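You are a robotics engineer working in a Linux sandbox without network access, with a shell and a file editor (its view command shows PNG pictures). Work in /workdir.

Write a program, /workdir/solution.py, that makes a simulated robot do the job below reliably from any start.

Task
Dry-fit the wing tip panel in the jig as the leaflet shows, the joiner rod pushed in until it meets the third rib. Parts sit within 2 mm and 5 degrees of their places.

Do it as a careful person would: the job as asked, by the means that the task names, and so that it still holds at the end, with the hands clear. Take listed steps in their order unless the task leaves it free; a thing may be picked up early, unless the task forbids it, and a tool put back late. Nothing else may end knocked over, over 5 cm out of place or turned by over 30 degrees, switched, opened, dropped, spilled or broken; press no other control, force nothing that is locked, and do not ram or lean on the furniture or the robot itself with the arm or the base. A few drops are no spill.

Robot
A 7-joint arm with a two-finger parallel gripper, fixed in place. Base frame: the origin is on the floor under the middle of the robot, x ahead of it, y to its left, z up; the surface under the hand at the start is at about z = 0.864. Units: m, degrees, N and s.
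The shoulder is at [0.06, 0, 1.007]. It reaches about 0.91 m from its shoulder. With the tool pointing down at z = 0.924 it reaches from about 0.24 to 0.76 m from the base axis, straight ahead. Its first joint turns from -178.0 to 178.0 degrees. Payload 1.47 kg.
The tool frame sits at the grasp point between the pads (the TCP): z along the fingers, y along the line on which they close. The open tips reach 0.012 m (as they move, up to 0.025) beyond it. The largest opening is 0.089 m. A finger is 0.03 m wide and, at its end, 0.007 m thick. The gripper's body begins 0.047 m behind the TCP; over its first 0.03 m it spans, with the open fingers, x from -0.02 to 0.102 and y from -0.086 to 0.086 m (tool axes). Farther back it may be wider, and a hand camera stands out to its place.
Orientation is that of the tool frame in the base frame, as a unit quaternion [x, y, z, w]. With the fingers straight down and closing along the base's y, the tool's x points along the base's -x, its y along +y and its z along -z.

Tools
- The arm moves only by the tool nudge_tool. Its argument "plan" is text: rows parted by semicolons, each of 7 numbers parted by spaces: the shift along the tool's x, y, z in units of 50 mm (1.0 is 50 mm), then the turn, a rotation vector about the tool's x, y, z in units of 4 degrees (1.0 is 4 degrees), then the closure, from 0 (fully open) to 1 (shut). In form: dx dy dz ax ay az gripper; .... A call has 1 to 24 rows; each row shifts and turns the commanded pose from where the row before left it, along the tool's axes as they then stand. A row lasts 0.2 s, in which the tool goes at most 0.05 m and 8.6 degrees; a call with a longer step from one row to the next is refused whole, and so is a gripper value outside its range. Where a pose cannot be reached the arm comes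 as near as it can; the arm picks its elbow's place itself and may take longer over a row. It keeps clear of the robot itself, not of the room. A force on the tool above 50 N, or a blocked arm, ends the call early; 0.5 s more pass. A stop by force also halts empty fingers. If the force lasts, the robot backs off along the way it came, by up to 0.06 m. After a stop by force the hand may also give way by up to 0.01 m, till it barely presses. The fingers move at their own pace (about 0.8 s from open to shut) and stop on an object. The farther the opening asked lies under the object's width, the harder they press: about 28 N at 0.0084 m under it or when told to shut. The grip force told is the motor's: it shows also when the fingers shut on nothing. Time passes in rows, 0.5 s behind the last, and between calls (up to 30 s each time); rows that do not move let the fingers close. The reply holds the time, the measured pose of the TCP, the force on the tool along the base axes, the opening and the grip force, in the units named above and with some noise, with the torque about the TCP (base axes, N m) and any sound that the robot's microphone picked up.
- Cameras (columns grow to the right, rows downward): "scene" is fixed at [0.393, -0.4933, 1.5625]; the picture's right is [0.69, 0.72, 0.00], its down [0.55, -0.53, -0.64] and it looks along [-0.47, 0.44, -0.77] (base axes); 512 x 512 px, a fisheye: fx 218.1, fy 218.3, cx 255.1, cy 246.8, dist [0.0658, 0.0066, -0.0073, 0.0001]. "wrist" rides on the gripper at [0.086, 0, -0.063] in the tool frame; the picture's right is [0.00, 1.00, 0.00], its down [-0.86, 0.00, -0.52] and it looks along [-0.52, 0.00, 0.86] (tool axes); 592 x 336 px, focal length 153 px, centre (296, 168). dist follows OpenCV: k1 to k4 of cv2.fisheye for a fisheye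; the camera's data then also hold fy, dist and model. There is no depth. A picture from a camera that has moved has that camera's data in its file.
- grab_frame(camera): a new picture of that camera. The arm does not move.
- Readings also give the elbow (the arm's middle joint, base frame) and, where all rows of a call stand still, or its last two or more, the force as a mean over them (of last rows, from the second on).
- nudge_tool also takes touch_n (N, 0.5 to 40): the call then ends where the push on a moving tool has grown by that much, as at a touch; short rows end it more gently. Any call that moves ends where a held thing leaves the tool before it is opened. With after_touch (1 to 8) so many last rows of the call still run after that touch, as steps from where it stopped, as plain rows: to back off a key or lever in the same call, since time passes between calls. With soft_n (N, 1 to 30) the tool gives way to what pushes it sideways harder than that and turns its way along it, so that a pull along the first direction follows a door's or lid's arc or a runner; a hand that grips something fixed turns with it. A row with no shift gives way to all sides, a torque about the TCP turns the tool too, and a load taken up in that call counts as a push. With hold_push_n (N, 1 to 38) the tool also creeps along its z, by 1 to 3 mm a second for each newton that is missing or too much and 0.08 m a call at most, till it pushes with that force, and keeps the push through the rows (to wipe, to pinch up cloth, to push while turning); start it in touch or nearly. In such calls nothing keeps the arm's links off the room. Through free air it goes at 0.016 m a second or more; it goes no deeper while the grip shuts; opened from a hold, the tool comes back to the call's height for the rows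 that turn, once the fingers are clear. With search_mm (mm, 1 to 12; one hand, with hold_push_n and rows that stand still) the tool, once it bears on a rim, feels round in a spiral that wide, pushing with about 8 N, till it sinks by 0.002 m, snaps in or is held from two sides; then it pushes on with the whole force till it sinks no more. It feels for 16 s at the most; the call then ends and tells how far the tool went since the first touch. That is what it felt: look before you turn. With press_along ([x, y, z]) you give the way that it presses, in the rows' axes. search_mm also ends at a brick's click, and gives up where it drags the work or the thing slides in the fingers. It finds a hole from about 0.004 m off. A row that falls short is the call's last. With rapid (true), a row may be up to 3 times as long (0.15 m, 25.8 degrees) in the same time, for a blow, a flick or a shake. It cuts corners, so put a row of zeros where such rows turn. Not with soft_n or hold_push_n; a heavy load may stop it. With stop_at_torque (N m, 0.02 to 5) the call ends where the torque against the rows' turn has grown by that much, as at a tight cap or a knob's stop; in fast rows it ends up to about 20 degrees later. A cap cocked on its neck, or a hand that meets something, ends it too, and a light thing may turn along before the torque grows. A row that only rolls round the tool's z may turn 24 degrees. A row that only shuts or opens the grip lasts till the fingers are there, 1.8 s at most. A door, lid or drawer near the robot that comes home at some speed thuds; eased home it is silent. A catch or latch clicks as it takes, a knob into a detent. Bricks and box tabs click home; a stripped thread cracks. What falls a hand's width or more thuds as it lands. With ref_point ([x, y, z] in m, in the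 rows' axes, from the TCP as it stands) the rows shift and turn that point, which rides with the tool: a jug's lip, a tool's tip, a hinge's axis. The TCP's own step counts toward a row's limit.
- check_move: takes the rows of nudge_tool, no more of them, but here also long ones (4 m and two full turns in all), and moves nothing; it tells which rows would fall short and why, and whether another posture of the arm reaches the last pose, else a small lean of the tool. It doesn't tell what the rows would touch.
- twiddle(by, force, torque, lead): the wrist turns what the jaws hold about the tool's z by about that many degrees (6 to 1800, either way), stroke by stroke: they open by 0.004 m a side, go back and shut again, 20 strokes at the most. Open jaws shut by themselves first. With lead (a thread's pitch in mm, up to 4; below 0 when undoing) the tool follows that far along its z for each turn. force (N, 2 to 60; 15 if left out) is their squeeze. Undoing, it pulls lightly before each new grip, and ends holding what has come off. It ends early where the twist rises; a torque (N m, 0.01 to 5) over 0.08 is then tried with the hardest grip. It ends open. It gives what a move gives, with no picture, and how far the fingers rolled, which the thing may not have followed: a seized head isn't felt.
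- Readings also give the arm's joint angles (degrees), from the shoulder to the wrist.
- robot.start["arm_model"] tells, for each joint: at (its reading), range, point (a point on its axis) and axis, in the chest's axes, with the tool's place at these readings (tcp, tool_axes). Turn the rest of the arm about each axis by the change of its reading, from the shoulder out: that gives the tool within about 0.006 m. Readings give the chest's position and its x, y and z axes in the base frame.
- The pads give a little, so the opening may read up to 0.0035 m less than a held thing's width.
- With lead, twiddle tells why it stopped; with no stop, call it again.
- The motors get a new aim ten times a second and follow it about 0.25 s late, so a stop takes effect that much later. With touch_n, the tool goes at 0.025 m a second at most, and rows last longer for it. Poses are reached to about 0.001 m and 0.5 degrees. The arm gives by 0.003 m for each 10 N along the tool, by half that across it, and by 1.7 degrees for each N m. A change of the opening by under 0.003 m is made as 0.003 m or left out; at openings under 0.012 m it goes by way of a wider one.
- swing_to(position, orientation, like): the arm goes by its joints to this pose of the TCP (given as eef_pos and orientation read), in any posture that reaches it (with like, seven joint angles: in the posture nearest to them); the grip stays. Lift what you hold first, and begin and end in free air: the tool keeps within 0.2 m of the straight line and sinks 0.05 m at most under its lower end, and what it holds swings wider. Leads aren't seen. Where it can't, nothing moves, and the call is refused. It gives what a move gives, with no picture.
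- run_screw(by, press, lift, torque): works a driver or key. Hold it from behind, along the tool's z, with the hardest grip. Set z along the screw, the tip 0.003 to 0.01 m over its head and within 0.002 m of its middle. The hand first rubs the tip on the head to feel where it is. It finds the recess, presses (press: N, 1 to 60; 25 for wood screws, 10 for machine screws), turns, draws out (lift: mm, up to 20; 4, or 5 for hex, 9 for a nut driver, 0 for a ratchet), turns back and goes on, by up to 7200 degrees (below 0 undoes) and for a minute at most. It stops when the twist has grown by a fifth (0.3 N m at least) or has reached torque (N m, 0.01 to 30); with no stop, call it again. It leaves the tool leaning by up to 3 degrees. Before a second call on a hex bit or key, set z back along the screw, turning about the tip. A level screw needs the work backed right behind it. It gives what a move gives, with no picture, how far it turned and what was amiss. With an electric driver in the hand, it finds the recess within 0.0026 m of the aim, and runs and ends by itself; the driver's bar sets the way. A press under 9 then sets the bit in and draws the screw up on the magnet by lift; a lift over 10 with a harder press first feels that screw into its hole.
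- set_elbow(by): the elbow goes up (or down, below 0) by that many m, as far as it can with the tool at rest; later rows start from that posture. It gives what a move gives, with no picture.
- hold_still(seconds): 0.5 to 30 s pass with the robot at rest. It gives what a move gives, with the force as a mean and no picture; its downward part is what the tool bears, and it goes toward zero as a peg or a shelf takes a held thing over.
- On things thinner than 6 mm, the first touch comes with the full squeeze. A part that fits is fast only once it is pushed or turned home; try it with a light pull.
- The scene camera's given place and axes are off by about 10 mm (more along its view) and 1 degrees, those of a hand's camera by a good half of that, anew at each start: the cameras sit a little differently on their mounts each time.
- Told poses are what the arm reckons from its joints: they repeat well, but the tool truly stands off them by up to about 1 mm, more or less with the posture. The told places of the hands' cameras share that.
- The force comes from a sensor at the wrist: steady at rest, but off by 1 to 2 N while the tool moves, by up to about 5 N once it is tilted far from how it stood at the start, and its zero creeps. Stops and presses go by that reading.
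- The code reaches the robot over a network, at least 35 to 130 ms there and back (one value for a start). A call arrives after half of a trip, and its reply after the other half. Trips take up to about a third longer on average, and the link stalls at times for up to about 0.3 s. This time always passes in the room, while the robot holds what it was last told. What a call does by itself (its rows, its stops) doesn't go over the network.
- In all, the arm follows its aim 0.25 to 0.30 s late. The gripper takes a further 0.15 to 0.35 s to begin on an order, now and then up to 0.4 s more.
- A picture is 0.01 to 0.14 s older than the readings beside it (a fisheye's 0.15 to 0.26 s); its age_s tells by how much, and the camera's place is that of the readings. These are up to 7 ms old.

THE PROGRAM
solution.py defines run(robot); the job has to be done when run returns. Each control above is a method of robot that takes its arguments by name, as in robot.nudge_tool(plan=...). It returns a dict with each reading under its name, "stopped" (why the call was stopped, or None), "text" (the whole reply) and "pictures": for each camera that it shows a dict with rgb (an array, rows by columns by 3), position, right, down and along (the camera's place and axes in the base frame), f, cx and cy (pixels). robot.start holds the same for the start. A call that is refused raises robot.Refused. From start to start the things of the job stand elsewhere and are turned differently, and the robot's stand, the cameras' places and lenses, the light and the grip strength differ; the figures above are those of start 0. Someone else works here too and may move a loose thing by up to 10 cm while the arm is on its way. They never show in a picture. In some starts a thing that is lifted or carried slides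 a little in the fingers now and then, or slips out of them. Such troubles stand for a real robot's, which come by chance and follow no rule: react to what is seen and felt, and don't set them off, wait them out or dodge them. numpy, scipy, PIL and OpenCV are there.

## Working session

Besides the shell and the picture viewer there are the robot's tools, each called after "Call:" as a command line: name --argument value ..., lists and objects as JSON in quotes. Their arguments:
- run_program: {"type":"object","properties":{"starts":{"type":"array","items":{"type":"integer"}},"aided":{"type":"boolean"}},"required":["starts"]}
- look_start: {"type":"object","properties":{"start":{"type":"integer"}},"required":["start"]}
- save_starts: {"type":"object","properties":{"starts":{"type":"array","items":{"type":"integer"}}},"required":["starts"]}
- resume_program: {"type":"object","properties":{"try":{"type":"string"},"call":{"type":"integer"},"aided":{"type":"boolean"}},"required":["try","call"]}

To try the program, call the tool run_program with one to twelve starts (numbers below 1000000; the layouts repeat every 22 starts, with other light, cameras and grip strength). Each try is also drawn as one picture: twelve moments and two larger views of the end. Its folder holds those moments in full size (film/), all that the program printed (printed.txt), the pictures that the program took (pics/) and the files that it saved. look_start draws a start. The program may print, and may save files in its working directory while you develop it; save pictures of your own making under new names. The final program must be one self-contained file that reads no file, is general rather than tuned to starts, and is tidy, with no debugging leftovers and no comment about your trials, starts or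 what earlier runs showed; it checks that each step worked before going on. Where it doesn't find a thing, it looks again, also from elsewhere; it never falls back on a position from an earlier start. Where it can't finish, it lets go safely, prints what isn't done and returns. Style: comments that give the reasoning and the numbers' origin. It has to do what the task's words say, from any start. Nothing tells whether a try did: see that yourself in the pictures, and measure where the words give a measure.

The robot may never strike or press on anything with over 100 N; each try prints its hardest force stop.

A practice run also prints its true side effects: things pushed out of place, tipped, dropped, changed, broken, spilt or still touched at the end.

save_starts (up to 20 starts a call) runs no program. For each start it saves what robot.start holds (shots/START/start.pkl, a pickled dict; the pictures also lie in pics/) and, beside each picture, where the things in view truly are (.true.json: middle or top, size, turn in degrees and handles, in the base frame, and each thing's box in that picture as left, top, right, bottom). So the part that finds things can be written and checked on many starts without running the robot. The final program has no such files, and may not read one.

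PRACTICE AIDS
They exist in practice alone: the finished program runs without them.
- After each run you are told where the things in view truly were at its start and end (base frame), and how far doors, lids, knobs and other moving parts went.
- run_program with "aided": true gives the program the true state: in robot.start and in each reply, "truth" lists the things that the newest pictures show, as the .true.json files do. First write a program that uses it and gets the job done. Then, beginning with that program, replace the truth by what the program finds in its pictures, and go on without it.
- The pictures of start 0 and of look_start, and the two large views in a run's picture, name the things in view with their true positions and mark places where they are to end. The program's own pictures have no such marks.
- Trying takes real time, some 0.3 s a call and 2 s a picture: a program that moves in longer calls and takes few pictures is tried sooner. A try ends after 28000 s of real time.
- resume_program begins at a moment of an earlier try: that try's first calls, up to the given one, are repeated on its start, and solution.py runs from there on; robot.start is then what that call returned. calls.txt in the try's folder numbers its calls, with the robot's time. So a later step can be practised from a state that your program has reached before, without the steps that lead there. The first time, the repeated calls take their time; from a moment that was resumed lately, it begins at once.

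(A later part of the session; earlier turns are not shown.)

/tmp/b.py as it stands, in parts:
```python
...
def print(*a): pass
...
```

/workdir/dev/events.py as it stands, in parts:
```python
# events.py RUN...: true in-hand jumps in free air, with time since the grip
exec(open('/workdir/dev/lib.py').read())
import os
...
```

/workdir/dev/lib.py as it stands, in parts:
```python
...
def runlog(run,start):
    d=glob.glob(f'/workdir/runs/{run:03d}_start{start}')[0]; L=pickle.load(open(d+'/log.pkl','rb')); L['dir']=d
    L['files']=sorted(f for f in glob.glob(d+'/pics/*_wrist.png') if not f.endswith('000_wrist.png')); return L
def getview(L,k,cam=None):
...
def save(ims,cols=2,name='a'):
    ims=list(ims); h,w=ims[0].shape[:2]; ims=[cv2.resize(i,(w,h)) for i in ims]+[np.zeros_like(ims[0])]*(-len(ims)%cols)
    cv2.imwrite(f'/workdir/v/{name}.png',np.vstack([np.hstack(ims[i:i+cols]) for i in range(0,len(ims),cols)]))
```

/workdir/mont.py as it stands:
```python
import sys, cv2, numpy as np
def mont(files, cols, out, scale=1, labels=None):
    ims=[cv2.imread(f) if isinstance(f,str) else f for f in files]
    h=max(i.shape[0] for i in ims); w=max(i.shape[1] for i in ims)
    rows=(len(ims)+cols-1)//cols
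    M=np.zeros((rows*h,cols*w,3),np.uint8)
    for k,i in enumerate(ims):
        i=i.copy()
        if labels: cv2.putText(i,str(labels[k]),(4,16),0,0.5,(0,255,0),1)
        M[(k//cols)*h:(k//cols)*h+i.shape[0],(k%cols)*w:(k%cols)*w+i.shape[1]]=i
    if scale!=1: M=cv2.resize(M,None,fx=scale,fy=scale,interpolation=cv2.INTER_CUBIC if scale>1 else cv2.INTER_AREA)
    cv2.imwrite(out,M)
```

Call:
run_program --starts '[200,201,202,203,204,205,206,207,208,209,210]'

```text
start 200: the program ran to its end; ended at 967 s after 659 calls; force stops 0; side effects: none; picture: runs/054_start200/film.png
truly, at the start (base frame, m): slotted main spar middle [0.197, 0.34, 0.884], turned -48.0 degrees; notched trailing edge middle [0.223, 0.362, 0.886], turned -48.0 degrees; bored root rib middle [0.528, 0.238, 0.886], turned -36.0 degrees; bored root rib middle [0.46, 0.288, 0.886], turned -36.0 degrees; outer rib middle [0.437, 0.304, 0.886], turned -36.0 degrees; outer rib middle [0.483, 0.271, 0.886], turned -36.0 degrees; outer rib middle [0.506, 0.255, 0.886], turned -36.0 degrees; outer rib middle [0.551, 0.222, 0.886], turned -36.0 degrees; slotted tip block middle [0.075, 0.724, 0.877], turned 169.0 degrees; leading edge dowel middle [0.162, 0.308, 0.883], turned -48.0 degrees; square top spar middle [0.179, 0.324, 0.883], turned -48.0 degrees; carbon joiner rod middle [0.018, 0.508, 0.884], turned -59.0 degrees; rib holder middle [0.493, 0.261, 0.872], turned -36.0 degrees; stick rest middle [0.196, 0.338, 0.873], turned -48.0 degrees
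truly, at the end (base frame, m): slotted main spar middle [0.279, 0.463, 0.889], turned -45.0 degrees; notched trailing edge middle [0.355, 0.539, 0.884], turned -45.0 degrees; bored root rib middle [0.244, 0.534, 0.893], turned -45.0 degrees; bored root rib middle [0.209, 0.569, 0.893], turned -45.0 degrees; outer rib middle [0.279, 0.498, 0.893], turned -45.0 degrees; outer rib middle [0.315, 0.463, 0.893], turned -45.0 degrees; outer rib middle [0.35, 0.428, 0.893], turned -45.0 degrees; outer rib middle [0.385, 0.392, 0.893], turned -45.0 degrees; slotted tip block middle [0.392, 0.381, 0.893], turned -45.0 degrees; leading edge dowel middle [0.243, 0.443, 0.893], turned -45.0 degrees; square top spar middle [0.271, 0.471, 0.904], turned -45.0 degrees; carbon joiner rod middle [0.232, 0.544, 0.892], turned 135.0 degrees; stick rest middle [0.195, 0.338, 0.873], turned -48.0 degrees; wing panel leaflet middle [0.524, 0.61, 1.179], turned -45.0 degrees; joiner rest middle [0.018, 0.509, 0.873], turned -59.0 degrees; rib holder middle [0.492, 0.261, 0.872], turned -36.0 degrees
The panel is dry-fitted, with the joiner rod against the third rib.

start 201: the program ran to its end; ended at 2864 s after 2074 calls; force stops 0; side effects: none; picture: runs/054_start201/film.png
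truly, at the start (base frame, m): slotted main spar middle [0.116, 0.417, 0.884], turned -47.0 degrees; notched trailing edge middle [0.14, 0.44, 0.886], turned -47.0 degrees; bored root rib middle [0.479, 0.205, 0.886], turned -27.0 degrees; bored root rib middle [0.404, 0.243, 0.886], turned -27.0 degrees; outer rib middle [0.379, 0.256, 0.886], turned -27.0 degrees; outer rib middle [0.429, 0.231, 0.886], turned -27.0 degrees; outer rib middle [0.454, 0.218, 0.886], turned -27.0 degrees; outer rib middle [0.504, 0.193, 0.886], turned -27.0 degrees; slotted tip block middle [0.039, 0.669, 0.877], turned -143.0 degrees; leading edge dowel middle [0.081, 0.384, 0.883], turned -47.0 degrees; square top spar middle [0.098, 0.4, 0.883], turned -47.0 degrees; carbon joiner rod middle [-0.094, 0.614, 0.884], turned -58.0 degrees; stick rest middle [0.114, 0.416, 0.873], turned -47.0 degrees; rib holder middle [0.44, 0.222, 0.872], turned -27.0 degrees; wing panel leaflet middle [0.476, 0.646, 1.179], turned -45.0 degrees
truly, at the end (base frame, m): slotted main spar middle [0.244, 0.498, 0.889], turned -45.0 degrees; notched trailing edge middle [0.319, 0.574, 0.884], turned -45.0 degrees; bored root rib middle [0.208, 0.569, 0.893], turned -45.0 degrees; bored root rib middle [0.173, 0.604, 0.893], turned -45.0 degrees; outer rib middle [0.244, 0.533, 0.893], turned -45.0 degrees; outer rib middle [0.279, 0.498, 0.893], turned -45.0 degrees; outer rib middle [0.314, 0.463, 0.893], turned -45.0 degrees; outer rib middle [0.35, 0.427, 0.893], turned -45.0 degrees; slotted tip block middle [0.356, 0.416, 0.893], turned -45.0 degrees; leading edge dowel middle [0.207, 0.478, 0.893], turned -45.0 degrees; square top spar middle [0.236, 0.505, 0.904], turned -45.0 degrees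; carbon joiner rod middle [0.196, 0.579, 0.892], turned 135.0 degrees; stick rest middle [0.121, 0.424, 0.873], turned -47.0 degrees; wing panel leaflet middle [0.476, 0.646, 1.179], turned -45.0 degrees; waxed paper carton middle [0.544, 0.502, 0.889], turned -51.0 degrees; rib holder middle [0.441, 0.222, 0.872], turned -27.0 degrees
The panel is dry-fitted, with the joiner rod against the third rib.

start 202: the program ran to its end; ended at 975 s after 643 calls; force stops 0; side effects: none; picture: runs/054_start202/film.png
truly, at the start (base frame, m): slotted main spar middle [0.257, 0.365, 0.884], turned -48.0 degrees; notched trailing edge middle [0.282, 0.388, 0.886], turned -48.0 degrees; bored root rib middle [0.544, 0.17, 0.886], turned -29.0 degrees; bored root rib middle [0.471, 0.21, 0.886], turned -29.0 degrees; outer rib middle [0.446, 0.224, 0.886], turned -29.0 degrees; outer rib middle [0.495, 0.197, 0.886], turned -29.0 degrees; outer rib middle [0.52, 0.183, 0.886], turned -29.0 degrees; outer rib middle [0.569, 0.156, 0.886], turned -29.0 degrees; slotted tip block middle [0.195, 0.66, 0.877], turned -43.0 degrees; leading edge dowel middle [0.222, 0.334, 0.883], turned -48.0 degrees; square top spar middle [0.239, 0.349, 0.883], turned -48.0 degrees; carbon joiner rod middle [0.058, 0.522, 0.884], turned -27.0 degrees; stick rest middle [0.255, 0.364, 0.873], turned -48.0 degrees; rib holder middle [0.506, 0.188, 0.872], turned -29.0 degrees; wing panel leaflet middle [0.582, 0.611, 1.179], turned -45.0 degrees; joiner rest middle [0.058, 0.523, 0.873], turned -27.0 degrees
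truly, at the end (base frame, m): slotted main spar middle [0.35, 0.463, 0.889], turned -45.0 degrees; notched trailing edge middle [0.426, 0.538, 0.884], turned -45.0 degrees; bored root rib middle [0.315, 0.534, 0.893], turned -45.0 degrees; bored root rib middle [0.279, 0.568, 0.893], turned -45.0 degrees; outer rib middle [0.35, 0.498, 0.893], turned -45.0 degrees; outer rib middle [0.385, 0.463, 0.893], turned -45.0 degrees; outer rib middle [0.421, 0.427, 0.893], turned -45.0 degrees; outer rib middle [0.456, 0.392, 0.893], turned -45.0 degrees; slotted tip block middle [0.463, 0.381, 0.893], turned -45.0 degrees; leading edge dowel middle [0.314, 0.443, 0.893], turned -45.0 degrees; square top spar middle [0.342, 0.47, 0.904], turned -45.0 degrees; carbon joiner rod middle [0.303, 0.544, 0.892], turned 135.0 degrees; stick rest middle [0.255, 0.364, 0.873], turned -48.0 degrees; wing panel leaflet middle [0.582, 0.611, 1.179], turned -45.0 degrees; waxed paper carton middle [0.651, 0.467, 0.889], turned -51.0 degrees; joiner rest middle [0.058, 0.523, 0.873], turned -27.0 degrees
The panel is dry-fitted, with the joiner rod against the third rib.

start 203: the program ran to its end; ended at 992 s after 658 calls; force stops 0; side effects: none; picture: runs/054_start203/film.png
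truly, at the start (base frame, m): slotted main spar middle [0.152, 0.383, 0.884], turned -39.0 degrees; notched trailing edge middle [0.173, 0.409, 0.886], turned -39.0 degrees; bored root rib middle [0.449, 0.129, 0.886], turned -65.0 degrees; bored root rib middle [0.414, 0.205, 0.886], turned -65.0 degrees; outer rib middle [0.402, 0.231, 0.886], turned -65.0 degrees; outer rib middle [0.425, 0.18, 0.886], turned -65.0 degrees; outer rib middle [0.437, 0.155, 0.886], turned -65.0 degrees; outer rib middle [0.46, 0.104, 0.886], turned -65.0 degrees; slotted tip block middle [0.07, 0.71, 0.877], turned -160.0 degrees; leading edge dowel middle [0.123, 0.346, 0.883], turned -39.0 degrees; square top spar middle [0.137, 0.364, 0.883], turned -39.0 degrees; carbon joiner rod middle [-0.05, 0.564, 0.884], turned -29.0 degrees; stick rest middle [0.151, 0.381, 0.873], turned -39.0 degrees; joiner rest middle [-0.05, 0.565, 0.873], turned -29.0 degrees
truly, at the end (base frame, m): slotted main spar middle [0.28, 0.463, 0.889], turned -45.0 degrees; notched trailing edge middle [0.355, 0.538, 0.884], turned -45.0 degrees; bored root rib middle [0.244, 0.533, 0.893], turned -45.0 degrees; bored root rib middle [0.209, 0.568, 0.893], turned -45.0 degrees; outer rib middle [0.28, 0.498, 0.893], turned -45.0 degrees; outer rib middle [0.315, 0.463, 0.893], turned -45.0 degrees; outer rib middle [0.35, 0.427, 0.893], turned -45.0 degrees; outer rib middle [0.385, 0.392, 0.893], turned -45.0 degrees; slotted tip block middle [0.392, 0.381, 0.893], turned -45.0 degrees; leading edge dowel middle [0.244, 0.443, 0.893], turned -45.0 degrees; square top spar middle [0.271, 0.47, 0.904], turned -45.0 degrees; carbon joiner rod middle [0.232, 0.544, 0.892], turned 135.0 degrees;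 stick rest middle [0.151, 0.381, 0.873], turned -38.0 degrees; wing panel leaflet middle [0.512, 0.611, 1.179], turned -45.0 degrees; waxed paper carton middle [0.58, 0.467, 0.889], turned -51.0 degrees; rib holder middle [0.429, 0.166, 0.872], turned -65.0 degrees
truly, parts that move: upper right workbench drawer slides from 0 (shut) to 300 (open) mm: 0 at the start, 0 to 0 on the way, 0 at the end
The panel is dry-fitted, with the joiner rod against the third rib.

start 204: the program ran to its end; ended at 1306 s after 909 calls; force stops 0; side effects: none; picture: runs/054_start204/film.png
truly, at the start (base frame, m): slotted main spar middle [0.153, 0.453, 0.884], turned -38.0 degrees; notched trailing edge middle [0.174, 0.48, 0.886], turned -38.0 degrees; bored root rib middle [0.409, 0.267, 0.886], turned -48.0 degrees; bored root rib middle [0.353, 0.33, 0.886], turned -48.0 degrees; outer rib middle [0.334, 0.351, 0.886], turned -48.0 degrees; outer rib middle [0.371, 0.309, 0.886], turned -48.0 degrees; outer rib middle [0.39, 0.288, 0.886], turned -48.0 degrees; outer rib middle [0.427, 0.246, 0.886], turned -48.0 degrees; slotted tip block middle [0.032, 0.757, 0.877], turned 6.0 degrees; leading edge dowel middle [0.124, 0.416, 0.883], turned -38.0 degrees; square top spar middle [0.139, 0.434, 0.883], turned -38.0 degrees; carbon joiner rod middle [-0.068, 0.633, 0.884], turned -38.0 degrees; stick rest middle [0.152, 0.452, 0.873], turned -38.0 degrees; joiner rest middle [-0.068, 0.633, 0.873], turned -38.0 degrees
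truly, at the end (base frame, m): slotted main spar middle [0.244, 0.569, 0.889], turned -45.0 degrees; notched trailing edge middle [0.319, 0.644, 0.884], turned -45.0 degrees; bored root rib middle [0.208, 0.639, 0.893], turned -45.0 degrees; bored root rib middle [0.173, 0.674, 0.893], turned -45.0 degrees; outer rib middle [0.244, 0.604, 0.893], turned -45.0 degrees; outer rib middle [0.279, 0.569, 0.893], turned -45.0 degrees; outer rib middle [0.315, 0.534, 0.893], turned -45.0 degrees; outer rib middle [0.35, 0.498, 0.893], turned -45.0 degrees; slotted tip block middle [0.357, 0.487, 0.893], turned -45.0 degrees; leading edge dowel middle [0.208, 0.549, 0.893], turned -45.0 degrees; square top spar middle [0.236, 0.576, 0.904], turned -45.0 degrees; carbon joiner rod middle [0.196, 0.65, 0.892], turned 135.0 degrees; stick rest middle [0.152, 0.452, 0.873], turned -38.0 degrees; waxed paper carton middle [0.544, 0.573, 0.889], turned -51.0 degrees; rib holder middle [0.378, 0.297, 0.872], turned -48.0 degrees; joiner rest middle [-0.068, 0.633, 0.873], turned -38.0 degrees
truly, parts that move: upper right workbench drawer slides from 0 (shut) to 300 (open) mm: 0 at the start, 0 to 0 on the way, 0 at the end
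The panel is dry-fitted, with the joiner rod against the third rib.

start 205: the program ran to its end; ended at 970 s after 647 calls; force stops 0; side effects: none; picture: runs/054_start205/film.png
truly, at the start (base frame, m): slotted main spar middle [0.127, 0.395, 0.884], turned -44.0 degrees; notched trailing edge middle [0.151, 0.419, 0.886], turned -44.0 degrees; bored root rib middle [0.379, 0.196, 0.886], turned -54.0 degrees; bored root rib middle [0.33, 0.264, 0.886], turned -54.0 degrees; outer rib middle [0.314, 0.287, 0.886], turned -54.0 degrees; outer rib middle [0.347, 0.241, 0.886], turned -54.0 degrees; outer rib middle [0.363, 0.219, 0.886], turned -54.0 degrees; outer rib middle [0.396, 0.173, 0.886], turned -54.0 degrees; slotted tip block middle [0.05, 0.731, 0.877], turned 116.0 degrees; leading edge dowel middle [0.094, 0.361, 0.883], turned -44.0 degrees; square top spar middle [0.11, 0.378, 0.883], turned -44.0 degrees; carbon joiner rod middle [-0.061, 0.588, 0.884], turned -23.0 degrees; stick rest middle [0.126, 0.394, 0.873], turned -44.0 degrees; joiner rest middle [-0.061, 0.589, 0.873], turned -23.0 degrees; rib holder middle [0.353, 0.229, 0.872], turned -54.0 degrees; wing panel leaflet middle [0.476, 0.646, 1.179], turned -45.0 degrees
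truly, at the end (base frame, m): slotted main spar middle [0.244, 0.499, 0.889], turned -45.0 degrees; notched trailing edge middle [0.32, 0.574, 0.884], turned -45.0 degrees; bored root rib middle [0.208, 0.569, 0.893], turned -45.0 degrees; bored root rib middle [0.173, 0.604, 0.893], turned -45.0 degrees; outer rib middle [0.244, 0.534, 0.893], turned -45.0 degrees; outer rib middle [0.279, 0.498, 0.893], turned -45.0 degrees; outer rib middle [0.314, 0.463, 0.893], turned -45.0 degrees; outer rib middle [0.35, 0.428, 0.893], turned -45.0 degrees; slotted tip block middle [0.356, 0.417, 0.893], turned -45.0 degrees; leading edge dowel middle [0.208, 0.478, 0.893], turned -45.0 degrees; square top spar middle [0.236, 0.506, 0.904], turned -45.0 degrees; carbon joiner rod middle [0.196, 0.58, 0.892], turned 135.0 degrees; stick rest middle [0.126, 0.394, 0.873], turned -44.0 degrees; wing panel leaflet middle [0.476, 0.646, 1.179], turned -45.0 degrees; rib holder middle [0.353, 0.229, 0.872], turned -54.0 degrees; waxed paper carton middle [0.544, 0.502, 0.889], turned -51.0 degrees
The panel is dry-fitted, with the joiner rod against the third rib.

start 206: the program ran to its end; ended at 1060 s after 728 calls; force stops 0; side effects: none; picture: runs/054_start206/film.png
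truly, at the start (base frame, m): slotted main spar middle [0.132, 0.476, 0.884], turned -50.0 degrees; notched trailing edge middle [0.158, 0.498, 0.886], turned -50.0 degrees; bored root rib middle [0.397, 0.26, 0.886], turned -56.0 degrees; bored root rib middle [0.35, 0.329, 0.886], turned -56.0 degrees; outer rib middle [0.335, 0.352, 0.886], turned -56.0 degrees; outer rib middle [0.366, 0.306, 0.886], turned -56.0 degrees; outer rib middle [0.382, 0.283, 0.886], turned -56.0 degrees; outer rib middle [0.413, 0.236, 0.886], turned -56.0 degrees; slotted tip block middle [0.059, 0.777, 0.877], turned 130.0 degrees; leading edge dowel middle [0.096, 0.446, 0.883], turned -50.0 degrees; square top spar middle [0.113, 0.461, 0.883], turned -50.0 degrees; carbon joiner rod middle [-0.058, 0.635, 0.884], turned -32.0 degrees; stick rest middle [0.13, 0.475, 0.873], turned -50.0 degrees; rib holder middle [0.372, 0.293, 0.872], turned -56.0 degrees
truly, at the end (base frame, m): slotted main spar middle [0.244, 0.569, 0.889], turned -45.0 degrees; notched trailing edge middle [0.319, 0.644, 0.884], turned -45.0 degrees; bored root rib middle [0.208, 0.639, 0.893], turned -45.0 degrees; bored root rib middle [0.173, 0.674, 0.893], turned -45.0 degrees; outer rib middle [0.244, 0.604, 0.893], turned -45.0 degrees; outer rib middle [0.279, 0.569, 0.893], turned -45.0 degrees; outer rib middle [0.315, 0.534, 0.893], turned -45.0 degrees; outer rib middle [0.35, 0.498, 0.893], turned -45.0 degrees; slotted tip block middle [0.357, 0.487, 0.893], turned -45.0 degrees; leading edge dowel middle [0.208, 0.549, 0.893], turned -45.0 degrees; square top spar middle [0.235, 0.577, 0.904], turned -45.0 degrees; carbon joiner rod middle [0.196, 0.65, 0.892], turned 135.0 degrees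; stick rest middle [0.131, 0.475, 0.873], turned -50.0 degrees; wing panel leaflet middle [0.476, 0.717, 1.179], turned -45.0 degrees; waxed paper carton middle [0.544, 0.573, 0.889], turned -51.0 degrees; rib holder middle [0.372, 0.292, 0.872], turned -56.0 degrees
The panel is dry-fitted, with the joiner rod against the third rib.

start 207: the program ran to its end; ended at 1508 s after 901 calls; force stops 0; side effects: none; picture: runs/054_start207/film.png
truly, at the start (base frame, m): slotted main spar middle [0.289, 0.392, 0.884], turned -52.0 degrees; notched trailing edge middle [0.315, 0.413, 0.886], turned -52.0 degrees; bored root rib middle [0.582, 0.19, 0.886], turned -27.0 degrees; bored root rib middle [0.507, 0.228, 0.886], turned -27.0 degrees; outer rib middle [0.482, 0.241, 0.886], turned -27.0 degrees; outer rib middle [0.532, 0.216, 0.886], turned -27.0 degrees; outer rib middle [0.557, 0.203, 0.886], turned -27.0 degrees; outer rib middle [0.607, 0.178, 0.886], turned -27.0 degrees; slotted tip block middle [0.066, 0.771, 0.877], turned -99.0 degrees; leading edge dowel middle [0.251, 0.363, 0.883], turned -52.0 degrees; square top spar middle [0.27, 0.377, 0.883], turned -52.0 degrees; carbon joiner rod middle [0.152, 0.631, 0.884], turned -59.0 degrees; stick rest middle [0.287, 0.391, 0.873], turned -52.0 degrees; joiner rest middle [0.153, 0.632, 0.873], turned -59.0 degrees
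truly, at the end (base frame, m): slotted main spar middle [0.386, 0.498, 0.889], turned -45.0 degrees; notched trailing edge middle [0.461, 0.574, 0.884], turned -45.0 degrees; bored root rib middle [0.35, 0.569, 0.893], turned -45.0 degrees; bored root rib middle [0.315, 0.604, 0.893], turned -45.0 degrees; outer rib middle [0.386, 0.534, 0.893], turned -45.0 degrees; outer rib middle [0.421, 0.498, 0.893], turned -45.0 degrees; outer rib middle [0.456, 0.463, 0.893], turned -45.0 degrees; outer rib middle [0.491, 0.428, 0.893], turned -45.0 degrees; slotted tip block middle [0.497, 0.417, 0.893], turned -45.0 degrees; leading edge dowel middle [0.349, 0.479, 0.893], turned -45.0 degrees; square top spar middle [0.377, 0.506, 0.904], turned -45.0 degrees; carbon joiner rod middle [0.338, 0.58, 0.892], turned 135.0 degrees; stick rest middle [0.287, 0.39, 0.873], turned -51.0 degrees; wing panel leaflet middle [0.617, 0.646, 1.179], turned -45.0 degrees; joiner rest middle [0.153, 0.632, 0.873], turned -59.0 degrees; waxed paper carton middle [0.686, 0.502, 0.889], turned -51.0 degrees
truly, parts that move: upper right workbench drawer slides from 0 (shut) to 300 (open) mm: 0 at the start, 0 to 0 on the way, 0 at the end; lower right workbench drawer slides from 0 (shut) to 300 (open) mm: 0 at the start, 0 to 0 on the way, 0 at the end; upper left workbench drawer slides from 0 (shut) to 300 (open) mm: 0 at the start, 0 to 0 on the way, 0 at the end
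The panel is dry-fitted, with the joiner rod against the third rib.

start 208: the program ran to its end; ended at 998 s after 646 calls; force stops 0; side effects: none; picture: runs/054_start208/film.png
truly, at the start (base frame, m): slotted main spar middle [0.19, 0.489, 0.884], turned -54.0 degrees; notched trailing edge middle [0.217, 0.508, 0.886], turned -54.0 degrees; bored root rib middle [0.541, 0.274, 0.886], turned -80.0 degrees; bored root rib middle [0.527, 0.356, 0.886], turned -80.0 degrees; outer rib middle [0.522, 0.384, 0.886], turned -80.0 degrees; outer rib middle [0.532, 0.329, 0.886], turned -80.0 degrees; outer rib middle [0.536, 0.301, 0.886], turned -80.0 degrees; outer rib middle [0.546, 0.246, 0.886], turned -80.0 degrees; slotted tip block middle [0.12, 0.768, 0.877], turned -101.0 degrees; leading edge dowel middle [0.151, 0.461, 0.883], turned -54.0 degrees; square top spar middle [0.17, 0.475, 0.883], turned -54.0 degrees; carbon joiner rod middle [-0.004, 0.654, 0.884], turned -58.0 degrees; stick rest middle [0.188, 0.487, 0.873], turned -54.0 degrees; wing panel leaflet middle [0.553, 0.714, 1.179], turned -44.0 degrees; rib holder middle [0.532, 0.315, 0.872], turned -80.0 degrees; waxed paper carton middle [0.615, 0.573, 0.889], turned -51.0 degrees
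truly, at the end (base frame, m): slotted main spar middle [0.315, 0.569, 0.889], turned -45.0 degrees; notched trailing edge middle [0.39, 0.645, 0.884], turned -45.0 degrees; bored root rib middle [0.279, 0.64, 0.893], turned -45.0 degrees; bored root rib middle [0.244, 0.675, 0.893], turned -45.0 degrees; outer rib middle [0.315, 0.604, 0.893], turned -45.0 degrees; outer rib middle [0.35, 0.569, 0.893], turned -45.0 degrees; outer rib middle [0.385, 0.534, 0.893], turned -45.0 degrees; outer rib middle [0.421, 0.498, 0.893], turned -45.0 degrees; slotted tip block middle [0.427, 0.488, 0.893], turned -45.0 degrees; leading edge dowel middle [0.278, 0.549, 0.893], turned -45.0 degrees; square top spar middle [0.306, 0.577, 0.904], turned -45.0 degrees; carbon joiner rod middle [0.267, 0.65, 0.892], turned 135.0 degrees; stick rest middle [0.188, 0.487, 0.873], turned -54.0 degrees; wing panel leaflet middle [0.553, 0.714, 1.179], turned -44.0 degrees; waxed paper carton middle [0.615, 0.573, 0.889], turned -51.0 degrees; rib holder middle [0.531, 0.316, 0.872], turned -80.0 degrees
The panel is dry-fitted, with the joiner rod against the third rib.

start 209: the program ran to its end; ended at 999 s after 631 calls; force stops 0; side effects: none; picture: runs/054_start209/film.png
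truly, at the start (base frame, m): slotted main spar middle [0.26, 0.336, 0.884], turned -46.0 degrees; notched trailing edge middle [0.284, 0.359, 0.886], turned -46.0 degrees; bored root rib middle [0.563, 0.184, 0.886], turned -68.0 degrees; bored root rib middle [0.532, 0.262, 0.886], turned -68.0 degrees; outer rib middle [0.522, 0.288, 0.886], turned -68.0 degrees; outer rib middle [0.542, 0.236, 0.886], turned -68.0 degrees; outer rib middle [0.553, 0.21, 0.886], turned -68.0 degrees; outer rib middle [0.574, 0.158, 0.886], turned -68.0 degrees; slotted tip block middle [-0.013, 0.719, 0.877], turned -47.0 degrees; leading edge dowel middle [0.226, 0.303, 0.883], turned -46.0 degrees; square top spar middle [0.243, 0.319, 0.883], turned -46.0 degrees; carbon joiner rod middle [0.084, 0.576, 0.884], turned -79.0 degrees; stick rest middle [0.258, 0.334, 0.873], turned -46.0 degrees; joiner rest middle [0.085, 0.576, 0.873], turned -79.0 degrees
truly, at the end (base frame, m): slotted main spar middle [0.35, 0.463, 0.889], turned -45.0 degrees; notched trailing edge middle [0.426, 0.538, 0.884], turned -45.0 degrees; bored root rib middle [0.315, 0.533, 0.893], turned -45.0 degrees; bored root rib middle [0.28, 0.569, 0.893], turned -45.0 degrees; outer rib middle [0.35, 0.498, 0.893], turned -45.0 degrees; outer rib middle [0.385, 0.463, 0.893], turned -45.0 degrees; outer rib middle [0.421, 0.428, 0.893], turned -45.0 degrees; outer rib middle [0.456, 0.392, 0.893], turned -45.0 degrees; slotted tip block middle [0.463, 0.381, 0.893], turned -45.0 degrees; leading edge dowel middle [0.314, 0.443, 0.893], turned -45.0 degrees; square top spar middle [0.343, 0.47, 0.904], turned -45.0 degrees; carbon joiner rod middle [0.303, 0.544, 0.892], turned 135.0 degrees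; stick rest middle [0.258, 0.334, 0.873], turned -46.0 degrees; wing panel leaflet middle [0.582, 0.611, 1.179], turned -45.0 degrees; waxed paper carton middle [0.651, 0.467, 0.889], turned -51.0 degrees; joiner rest middle [0.083, 0.576, 0.873], turned -78.0 degrees
The panel is dry-fitted, with the joiner rod against the third rib.

start 210: the program ran to its end; ended at 990 s after 620 calls; force stops 0; side effects: none; picture: runs/054_start210/film.png
truly, at the start (base frame, m): slotted main spar middle [0.295, 0.378, 0.884], turned -49.0 degrees; notched trailing edge middle [0.321, 0.4, 0.886], turned -49.0 degrees; bored root rib middle [0.561, 0.177, 0.886], turned -64.0 degrees; bored root rib middle [0.524, 0.253, 0.886], turned -64.0 degrees; outer rib middle [0.512, 0.278, 0.886], turned -64.0 degrees; outer rib middle [0.537, 0.228, 0.886], turned -64.0 degrees; outer rib middle [0.549, 0.202, 0.886], turned -64.0 degrees; outer rib middle [0.573, 0.152, 0.886], turned -64.0 degrees; slotted tip block middle [0.202, 0.717, 0.877], turned 163.0 degrees; leading edge dowel middle [0.259, 0.347, 0.883], turned -49.0 degrees; square top spar middle [0.277, 0.362, 0.883], turned -49.0 degrees; carbon joiner rod middle [0.096, 0.588, 0.884], turned -12.0 degrees; stick rest middle [0.294, 0.377, 0.873], turned -49.0 degrees; wing panel leaflet middle [0.619, 0.638, 1.179], turned -45.0 degrees; rib holder middle [0.541, 0.214, 0.872], turned -64.0 degrees
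truly, at the end (base frame, m): slotted main spar middle [0.386, 0.498, 0.889], turned -45.0 degrees; notched trailing edge middle [0.461, 0.574, 0.884], turned -45.0 degrees; bored root rib middle [0.35, 0.568, 0.893], turned -45.0 degrees; bored root rib middle [0.315, 0.604, 0.893], turned -45.0 degrees; outer rib middle [0.386, 0.533, 0.893], turned -45.0 degrees; outer rib middle [0.421, 0.498, 0.893], turned -45.0 degrees; outer rib middle [0.456, 0.463, 0.893], turned -45.0 degrees; outer rib middle [0.491, 0.427, 0.893], turned -45.0 degrees; slotted tip block middle [0.498, 0.416, 0.893], turned -45.0 degrees; leading edge dowel middle [0.349, 0.478, 0.893], turned -45.0 degrees; square top spar middle [0.377, 0.506, 0.904], turned -45.0 degrees; carbon joiner rod middle [0.338, 0.58, 0.892], turned 135.0 degrees; stick rest middle [0.293, 0.377, 0.873], turned -49.0 degrees; wing panel leaflet middle [0.619, 0.638, 1.179], turned -45.0 degrees; waxed paper carton middle [0.686, 0.502, 0.889], turned -51.0 degrees; joiner rest middle [0.096, 0.588, 0.873], turned -12.0 degrees
The panel is dry-fitted, with the joiner rod against the third rib.
```

```bash
cd /workdir; cp solution.py old/final_054.py; cp -r src old/src_054; ls runs/054_start201 runs/054_start201/film; ls runs/054_start201/pics | wc -l; head -30 runs/054_start201/calls.txt; cat runs/054_start201/pics/010_wrist.json; for s in 200 201 204 206 207; do echo $s $(ls runs/054_start$s/pics/*wrist.png | wc -l); done
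```

```text
runs/054_start201:
calls.txt
film
film.png
pics
printed.txt
solution.py

runs/054_start201/film:
00_0s.png
01_71s.png
02_153s.png
03_256s.png
04_394s.png
05_742s.png
06_918s.png
07_1254s.png
08_1545s.png
09_1900s.png
10_2590s.png
11_2864s.png
198
1 4.6 s swing_to
2 4.7 s grab_frame
3 14.9 s nudge_tool
4 15.0 s grab_frame
5 19.4 s nudge_tool
6 19.5 s grab_frame
7 24.5 s nudge_tool
8 24.6 s grab_frame
9 29.4 s nudge_tool
10 29.5 s grab_frame
11 32.8 s nudge_tool
12 32.9 s grab_frame
13 37.6 s nudge_tool
14 38.6 s nudge_tool
15 40.2 s nudge_tool
16 41.0 s swing_to
17 43.2 s nudge_tool
18 43.2 s grab_frame
19 54.1 s nudge_tool
20 55.1 s nudge_tool
21 55.2 s grab_frame
22 57.1 s nudge_tool
23 58.4 s nudge_tool
24 60.2 s nudge_tool
25 61.8 s nudge_tool
26 63.2 s nudge_tool
27 64.3 s nudge_tool
28 65.8 s nudge_tool
29 69.2 s nudge_tool
30 69.2 s grab_frame
{"position": [0.2065, 0.5868, 1.0376], "right": [0.6972, 0.7169, 0.002], "down": [0.6126, -0.5971, 0.5179], "along": [0.3725, -0.3599, -0.8554], "f": 153.0, "cx": 296.0, "cy": 168.0, "age_s": 0.041}200 45
201 98
204 55
206 53
207 66
```

View /workdir/runs/054_start201/film.png

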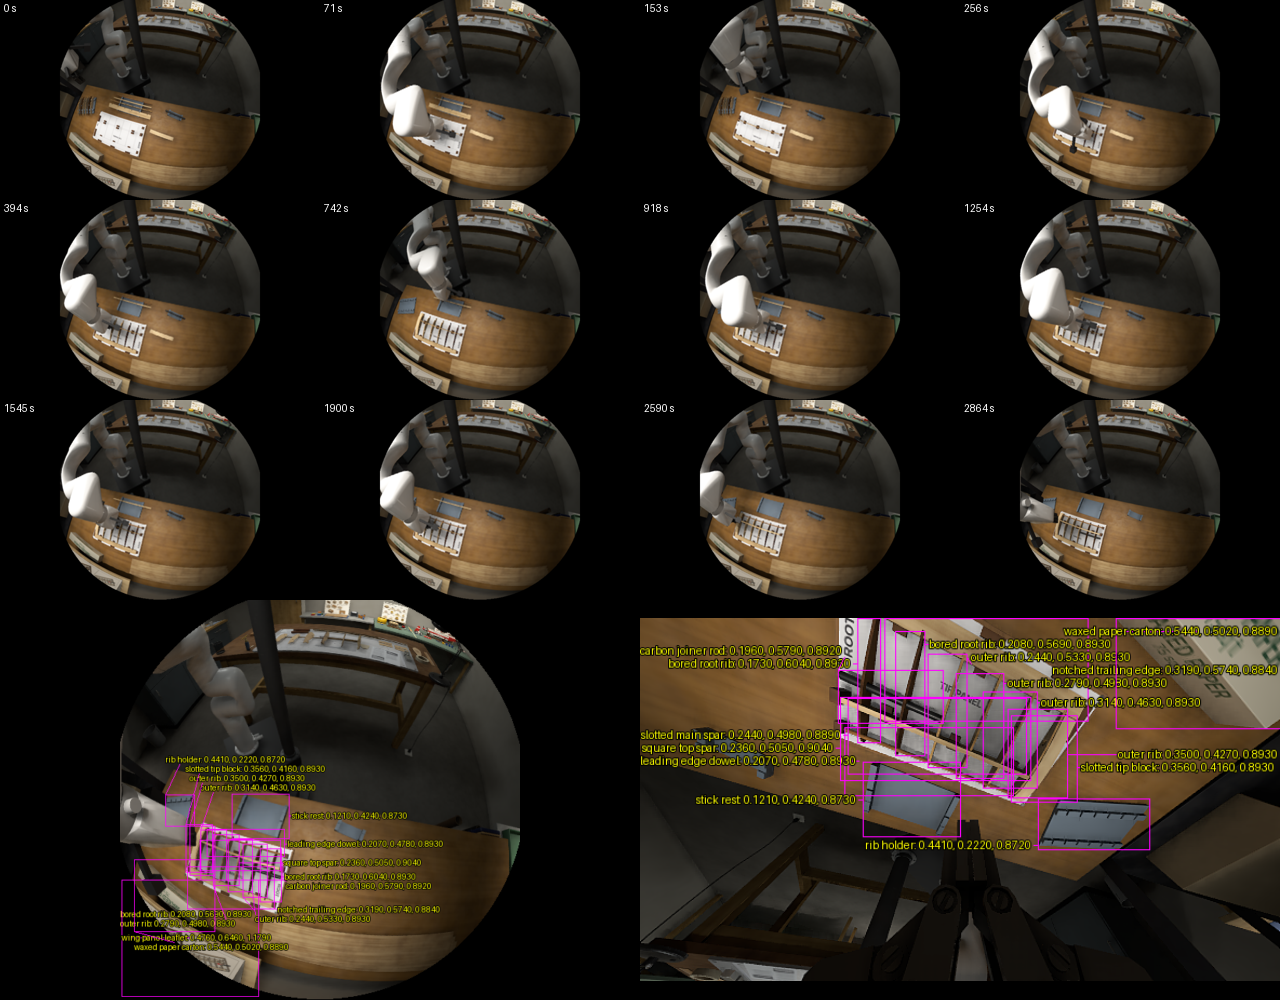

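```bash
cd /workdir; cat > dev/sheet.py <<'E'
# sheet.py RUN START t0 t1 [every]: contact sheet of an unaided try's wrist pictures with times; prints the hand's path in the jig frame
exec(open('/workdir/dev/lib.py').read())
d=f'/workdir/runs/{int(sys.argv[1]):03d}_start{sys.argv[2]}'; t0,t1=map(float,sys.argv[3:5]); ev=int(sys.argv[5]) if len(sys.argv)>5 else 1
ts=[(int(l.split()[0]),float(l.split()[1])) for l in open(d+'/calls.txt') if 'grab_frame' in l]
fs=sorted(f for f in glob.glob(d+'/pics/*_wrist.png') if not f.endswith('000_wrist.png')); ims=[]
print([(k,int(t)) for k,(c,t) in enumerate(ts) if t0<=t<=t1])
for k,((c,t),f) in list(enumerate(zip(ts,fs))):
    if t0<=t<=t1 and k%ev==0:
        im=cv2.resize((255*(cv2.imread(f)/255)**.7).astype(np.uint8),(400,227),interpolation=cv2.INTER_AREA); cv2.putText(im,f'{k} c{c} {t:.0f}s',(4,220),0,.55,(0,255,0),2); ims.append(im)
save(ims[:30],5)
E
python3 dev/sheet.py 54 201 700 1500
```

```text
[(35, 706), (36, 707), (37, 708), (38, 752), (39, 753), (40, 755), (41, 760), (42, 778), (43, 783), (44, 864), (45, 871), (46, 911), (47, 918), (48, 1144), (49, 1161), (50, 1167), (51, 1233), (52, 1234), (53, 1235), (54, 1276), (55, 1277), (56, 1277), (57, 1282), (58, 1301), (59, 1307), (60, 1370), (61, 1371), (62, 1372), (63, 1418), (64, 1419), (65, 1420), (66, 1424), (67, 1442), (68, 1448)]
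```

View /workdir/v/a.png

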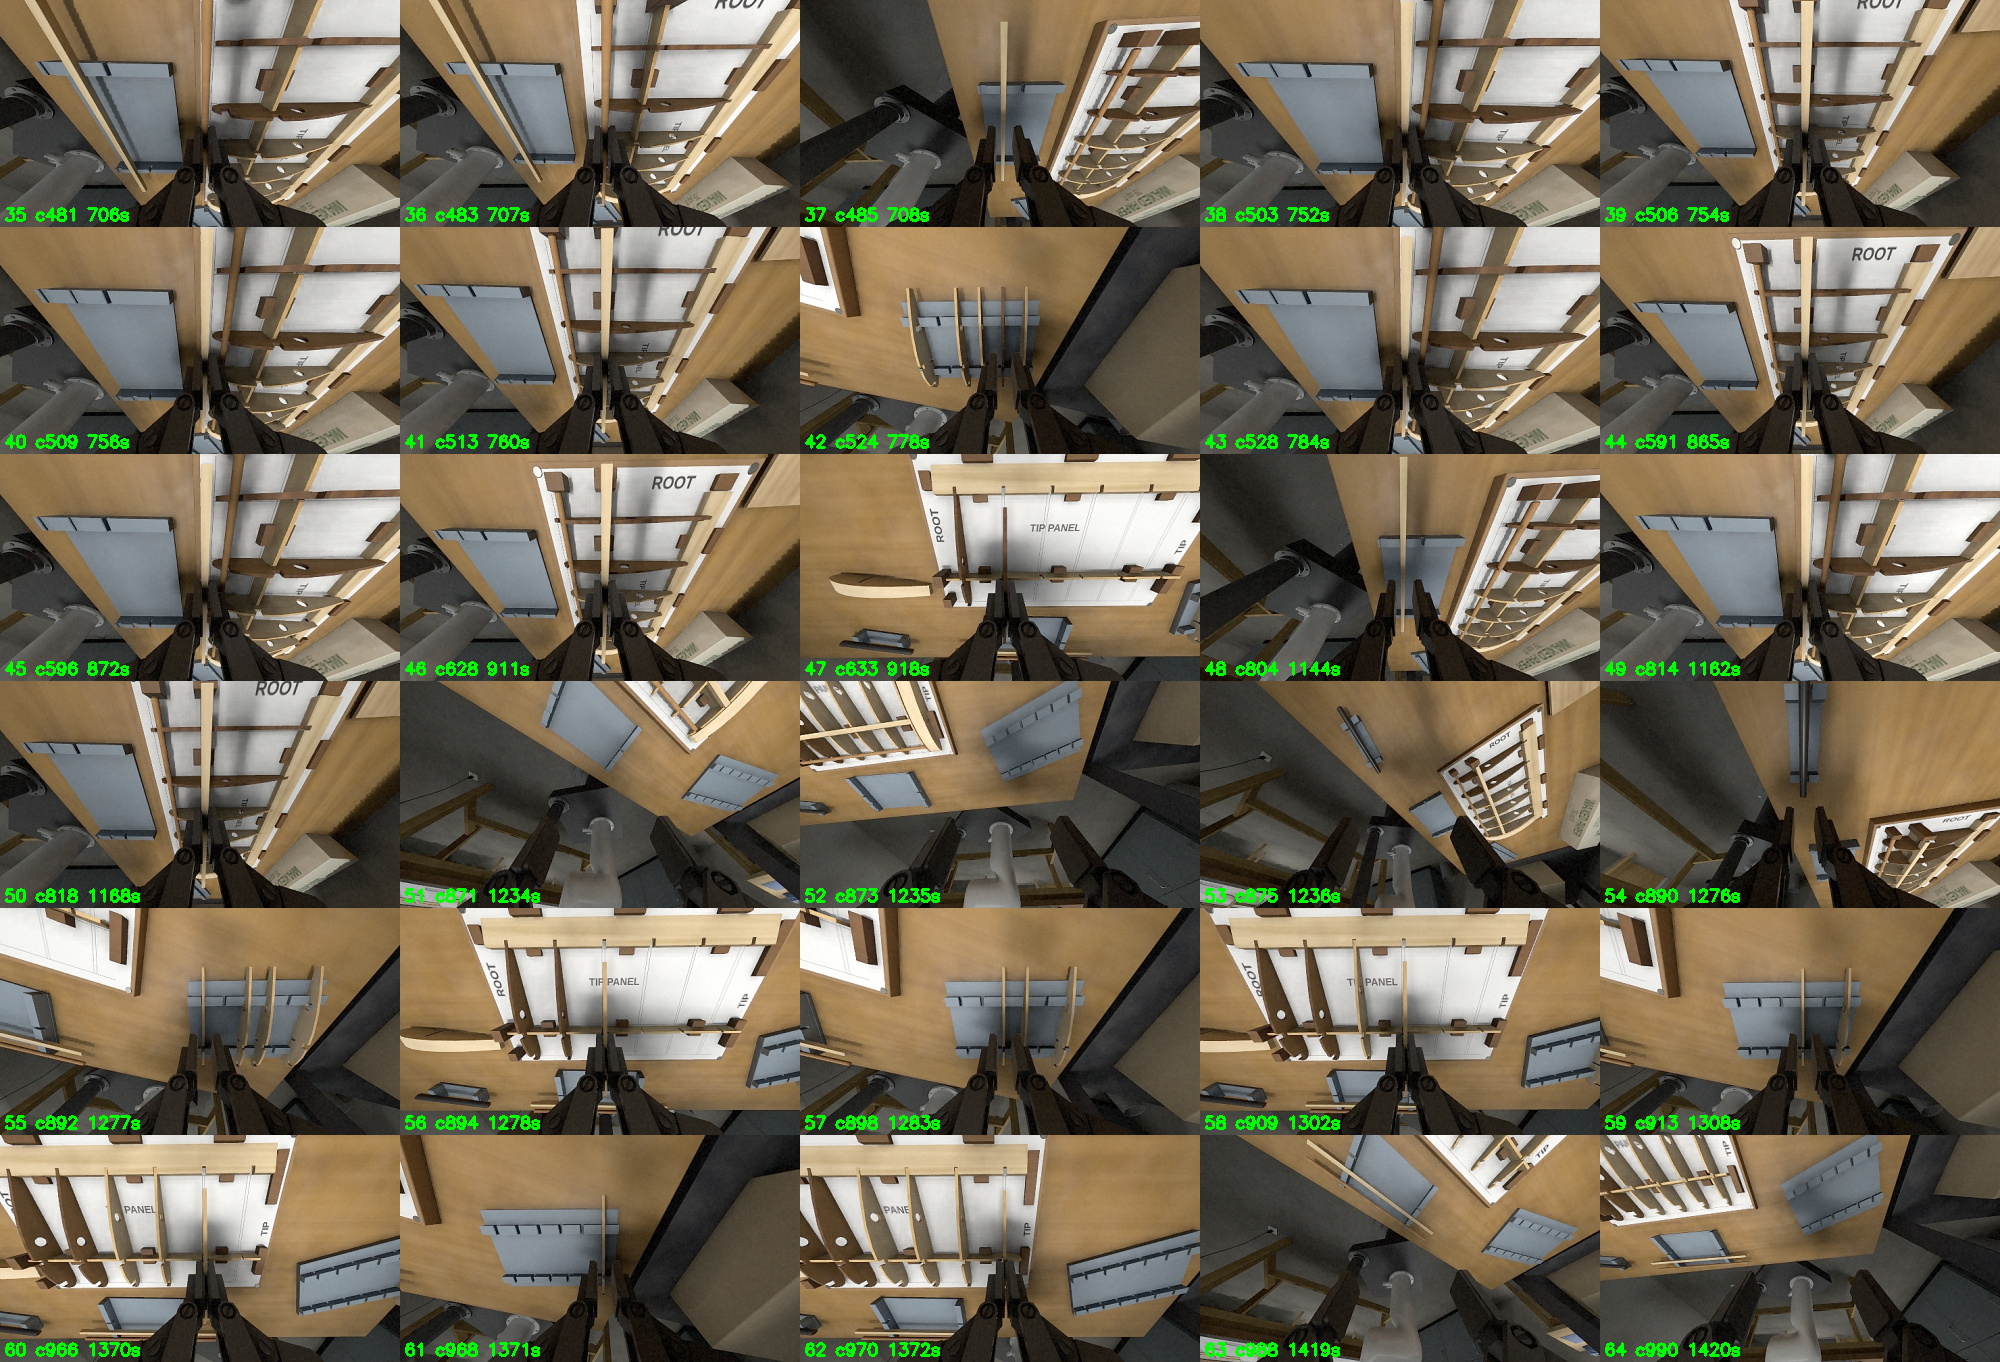

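```bash
cd /workdir; ls runs/054_start201/pics/*wrist.png | sed 's/.*\///' | sort -n | tr '\n' ' ' | cut -c1-600; sed -i "s|fs=sorted(f for f in glob.glob(d+'/pics/\*_wrist.png') if not f.endswith('000_wrist.png'))|fs=sorted(glob.glob(d+'/pics/*_wrist.png'),key=lambda f:int(f.split('/')[-1].split('_')[0]))[1:]|" dev/sheet.py; python3 dev/sheet.py 54 201 700 1440
```

```text
000_wrist.png 002_wrist.png 005_wrist.png 007_wrist.png 010_wrist.png 012_wrist.png 015_wrist.png 022_wrist.png 026_wrist.png 037_wrist.png 066_wrist.png 078_wrist.png 110_wrist.png 112_wrist.png 116_wrist.png 118_wrist.png 129_wrist.png 156_wrist.png 167_wrist.png 214_wrist.png 225_wrist.png 251_wrist.png 262_wrist.png 296_wrist.png 307_wrist.png 339_wrist.png 350_wrist.png 412_wrist.png 414_wrist.png 416_wrist.png 418_wrist.png 422_wrist.png 431_wrist.png 457_wrist.png 469_wrist.png 473_wrist.png 528_wrist.png 530_wrist.png 532_wrist.png 551_wrist.png 554_wrist.png 557_wrist.png 561_wrist.pn
[(35, 706), (36, 707), (37, 708), (38, 752), (39, 753), (40, 755), (41, 760), (42, 778), (43, 783), (44, 864), (45, 871), (46, 911), (47, 918), (48, 1144), (49, 1161), (50, 1167), (51, 1233), (52, 1234), (53, 1235), (54, 1276), (55, 1277), (56, 1277), (57, 1282), (58, 1301), (59, 1307), (60, 1370), (61, 1371), (62, 1372), (63, 1418), (64, 1419), (65, 1420), (66, 1424)]
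```

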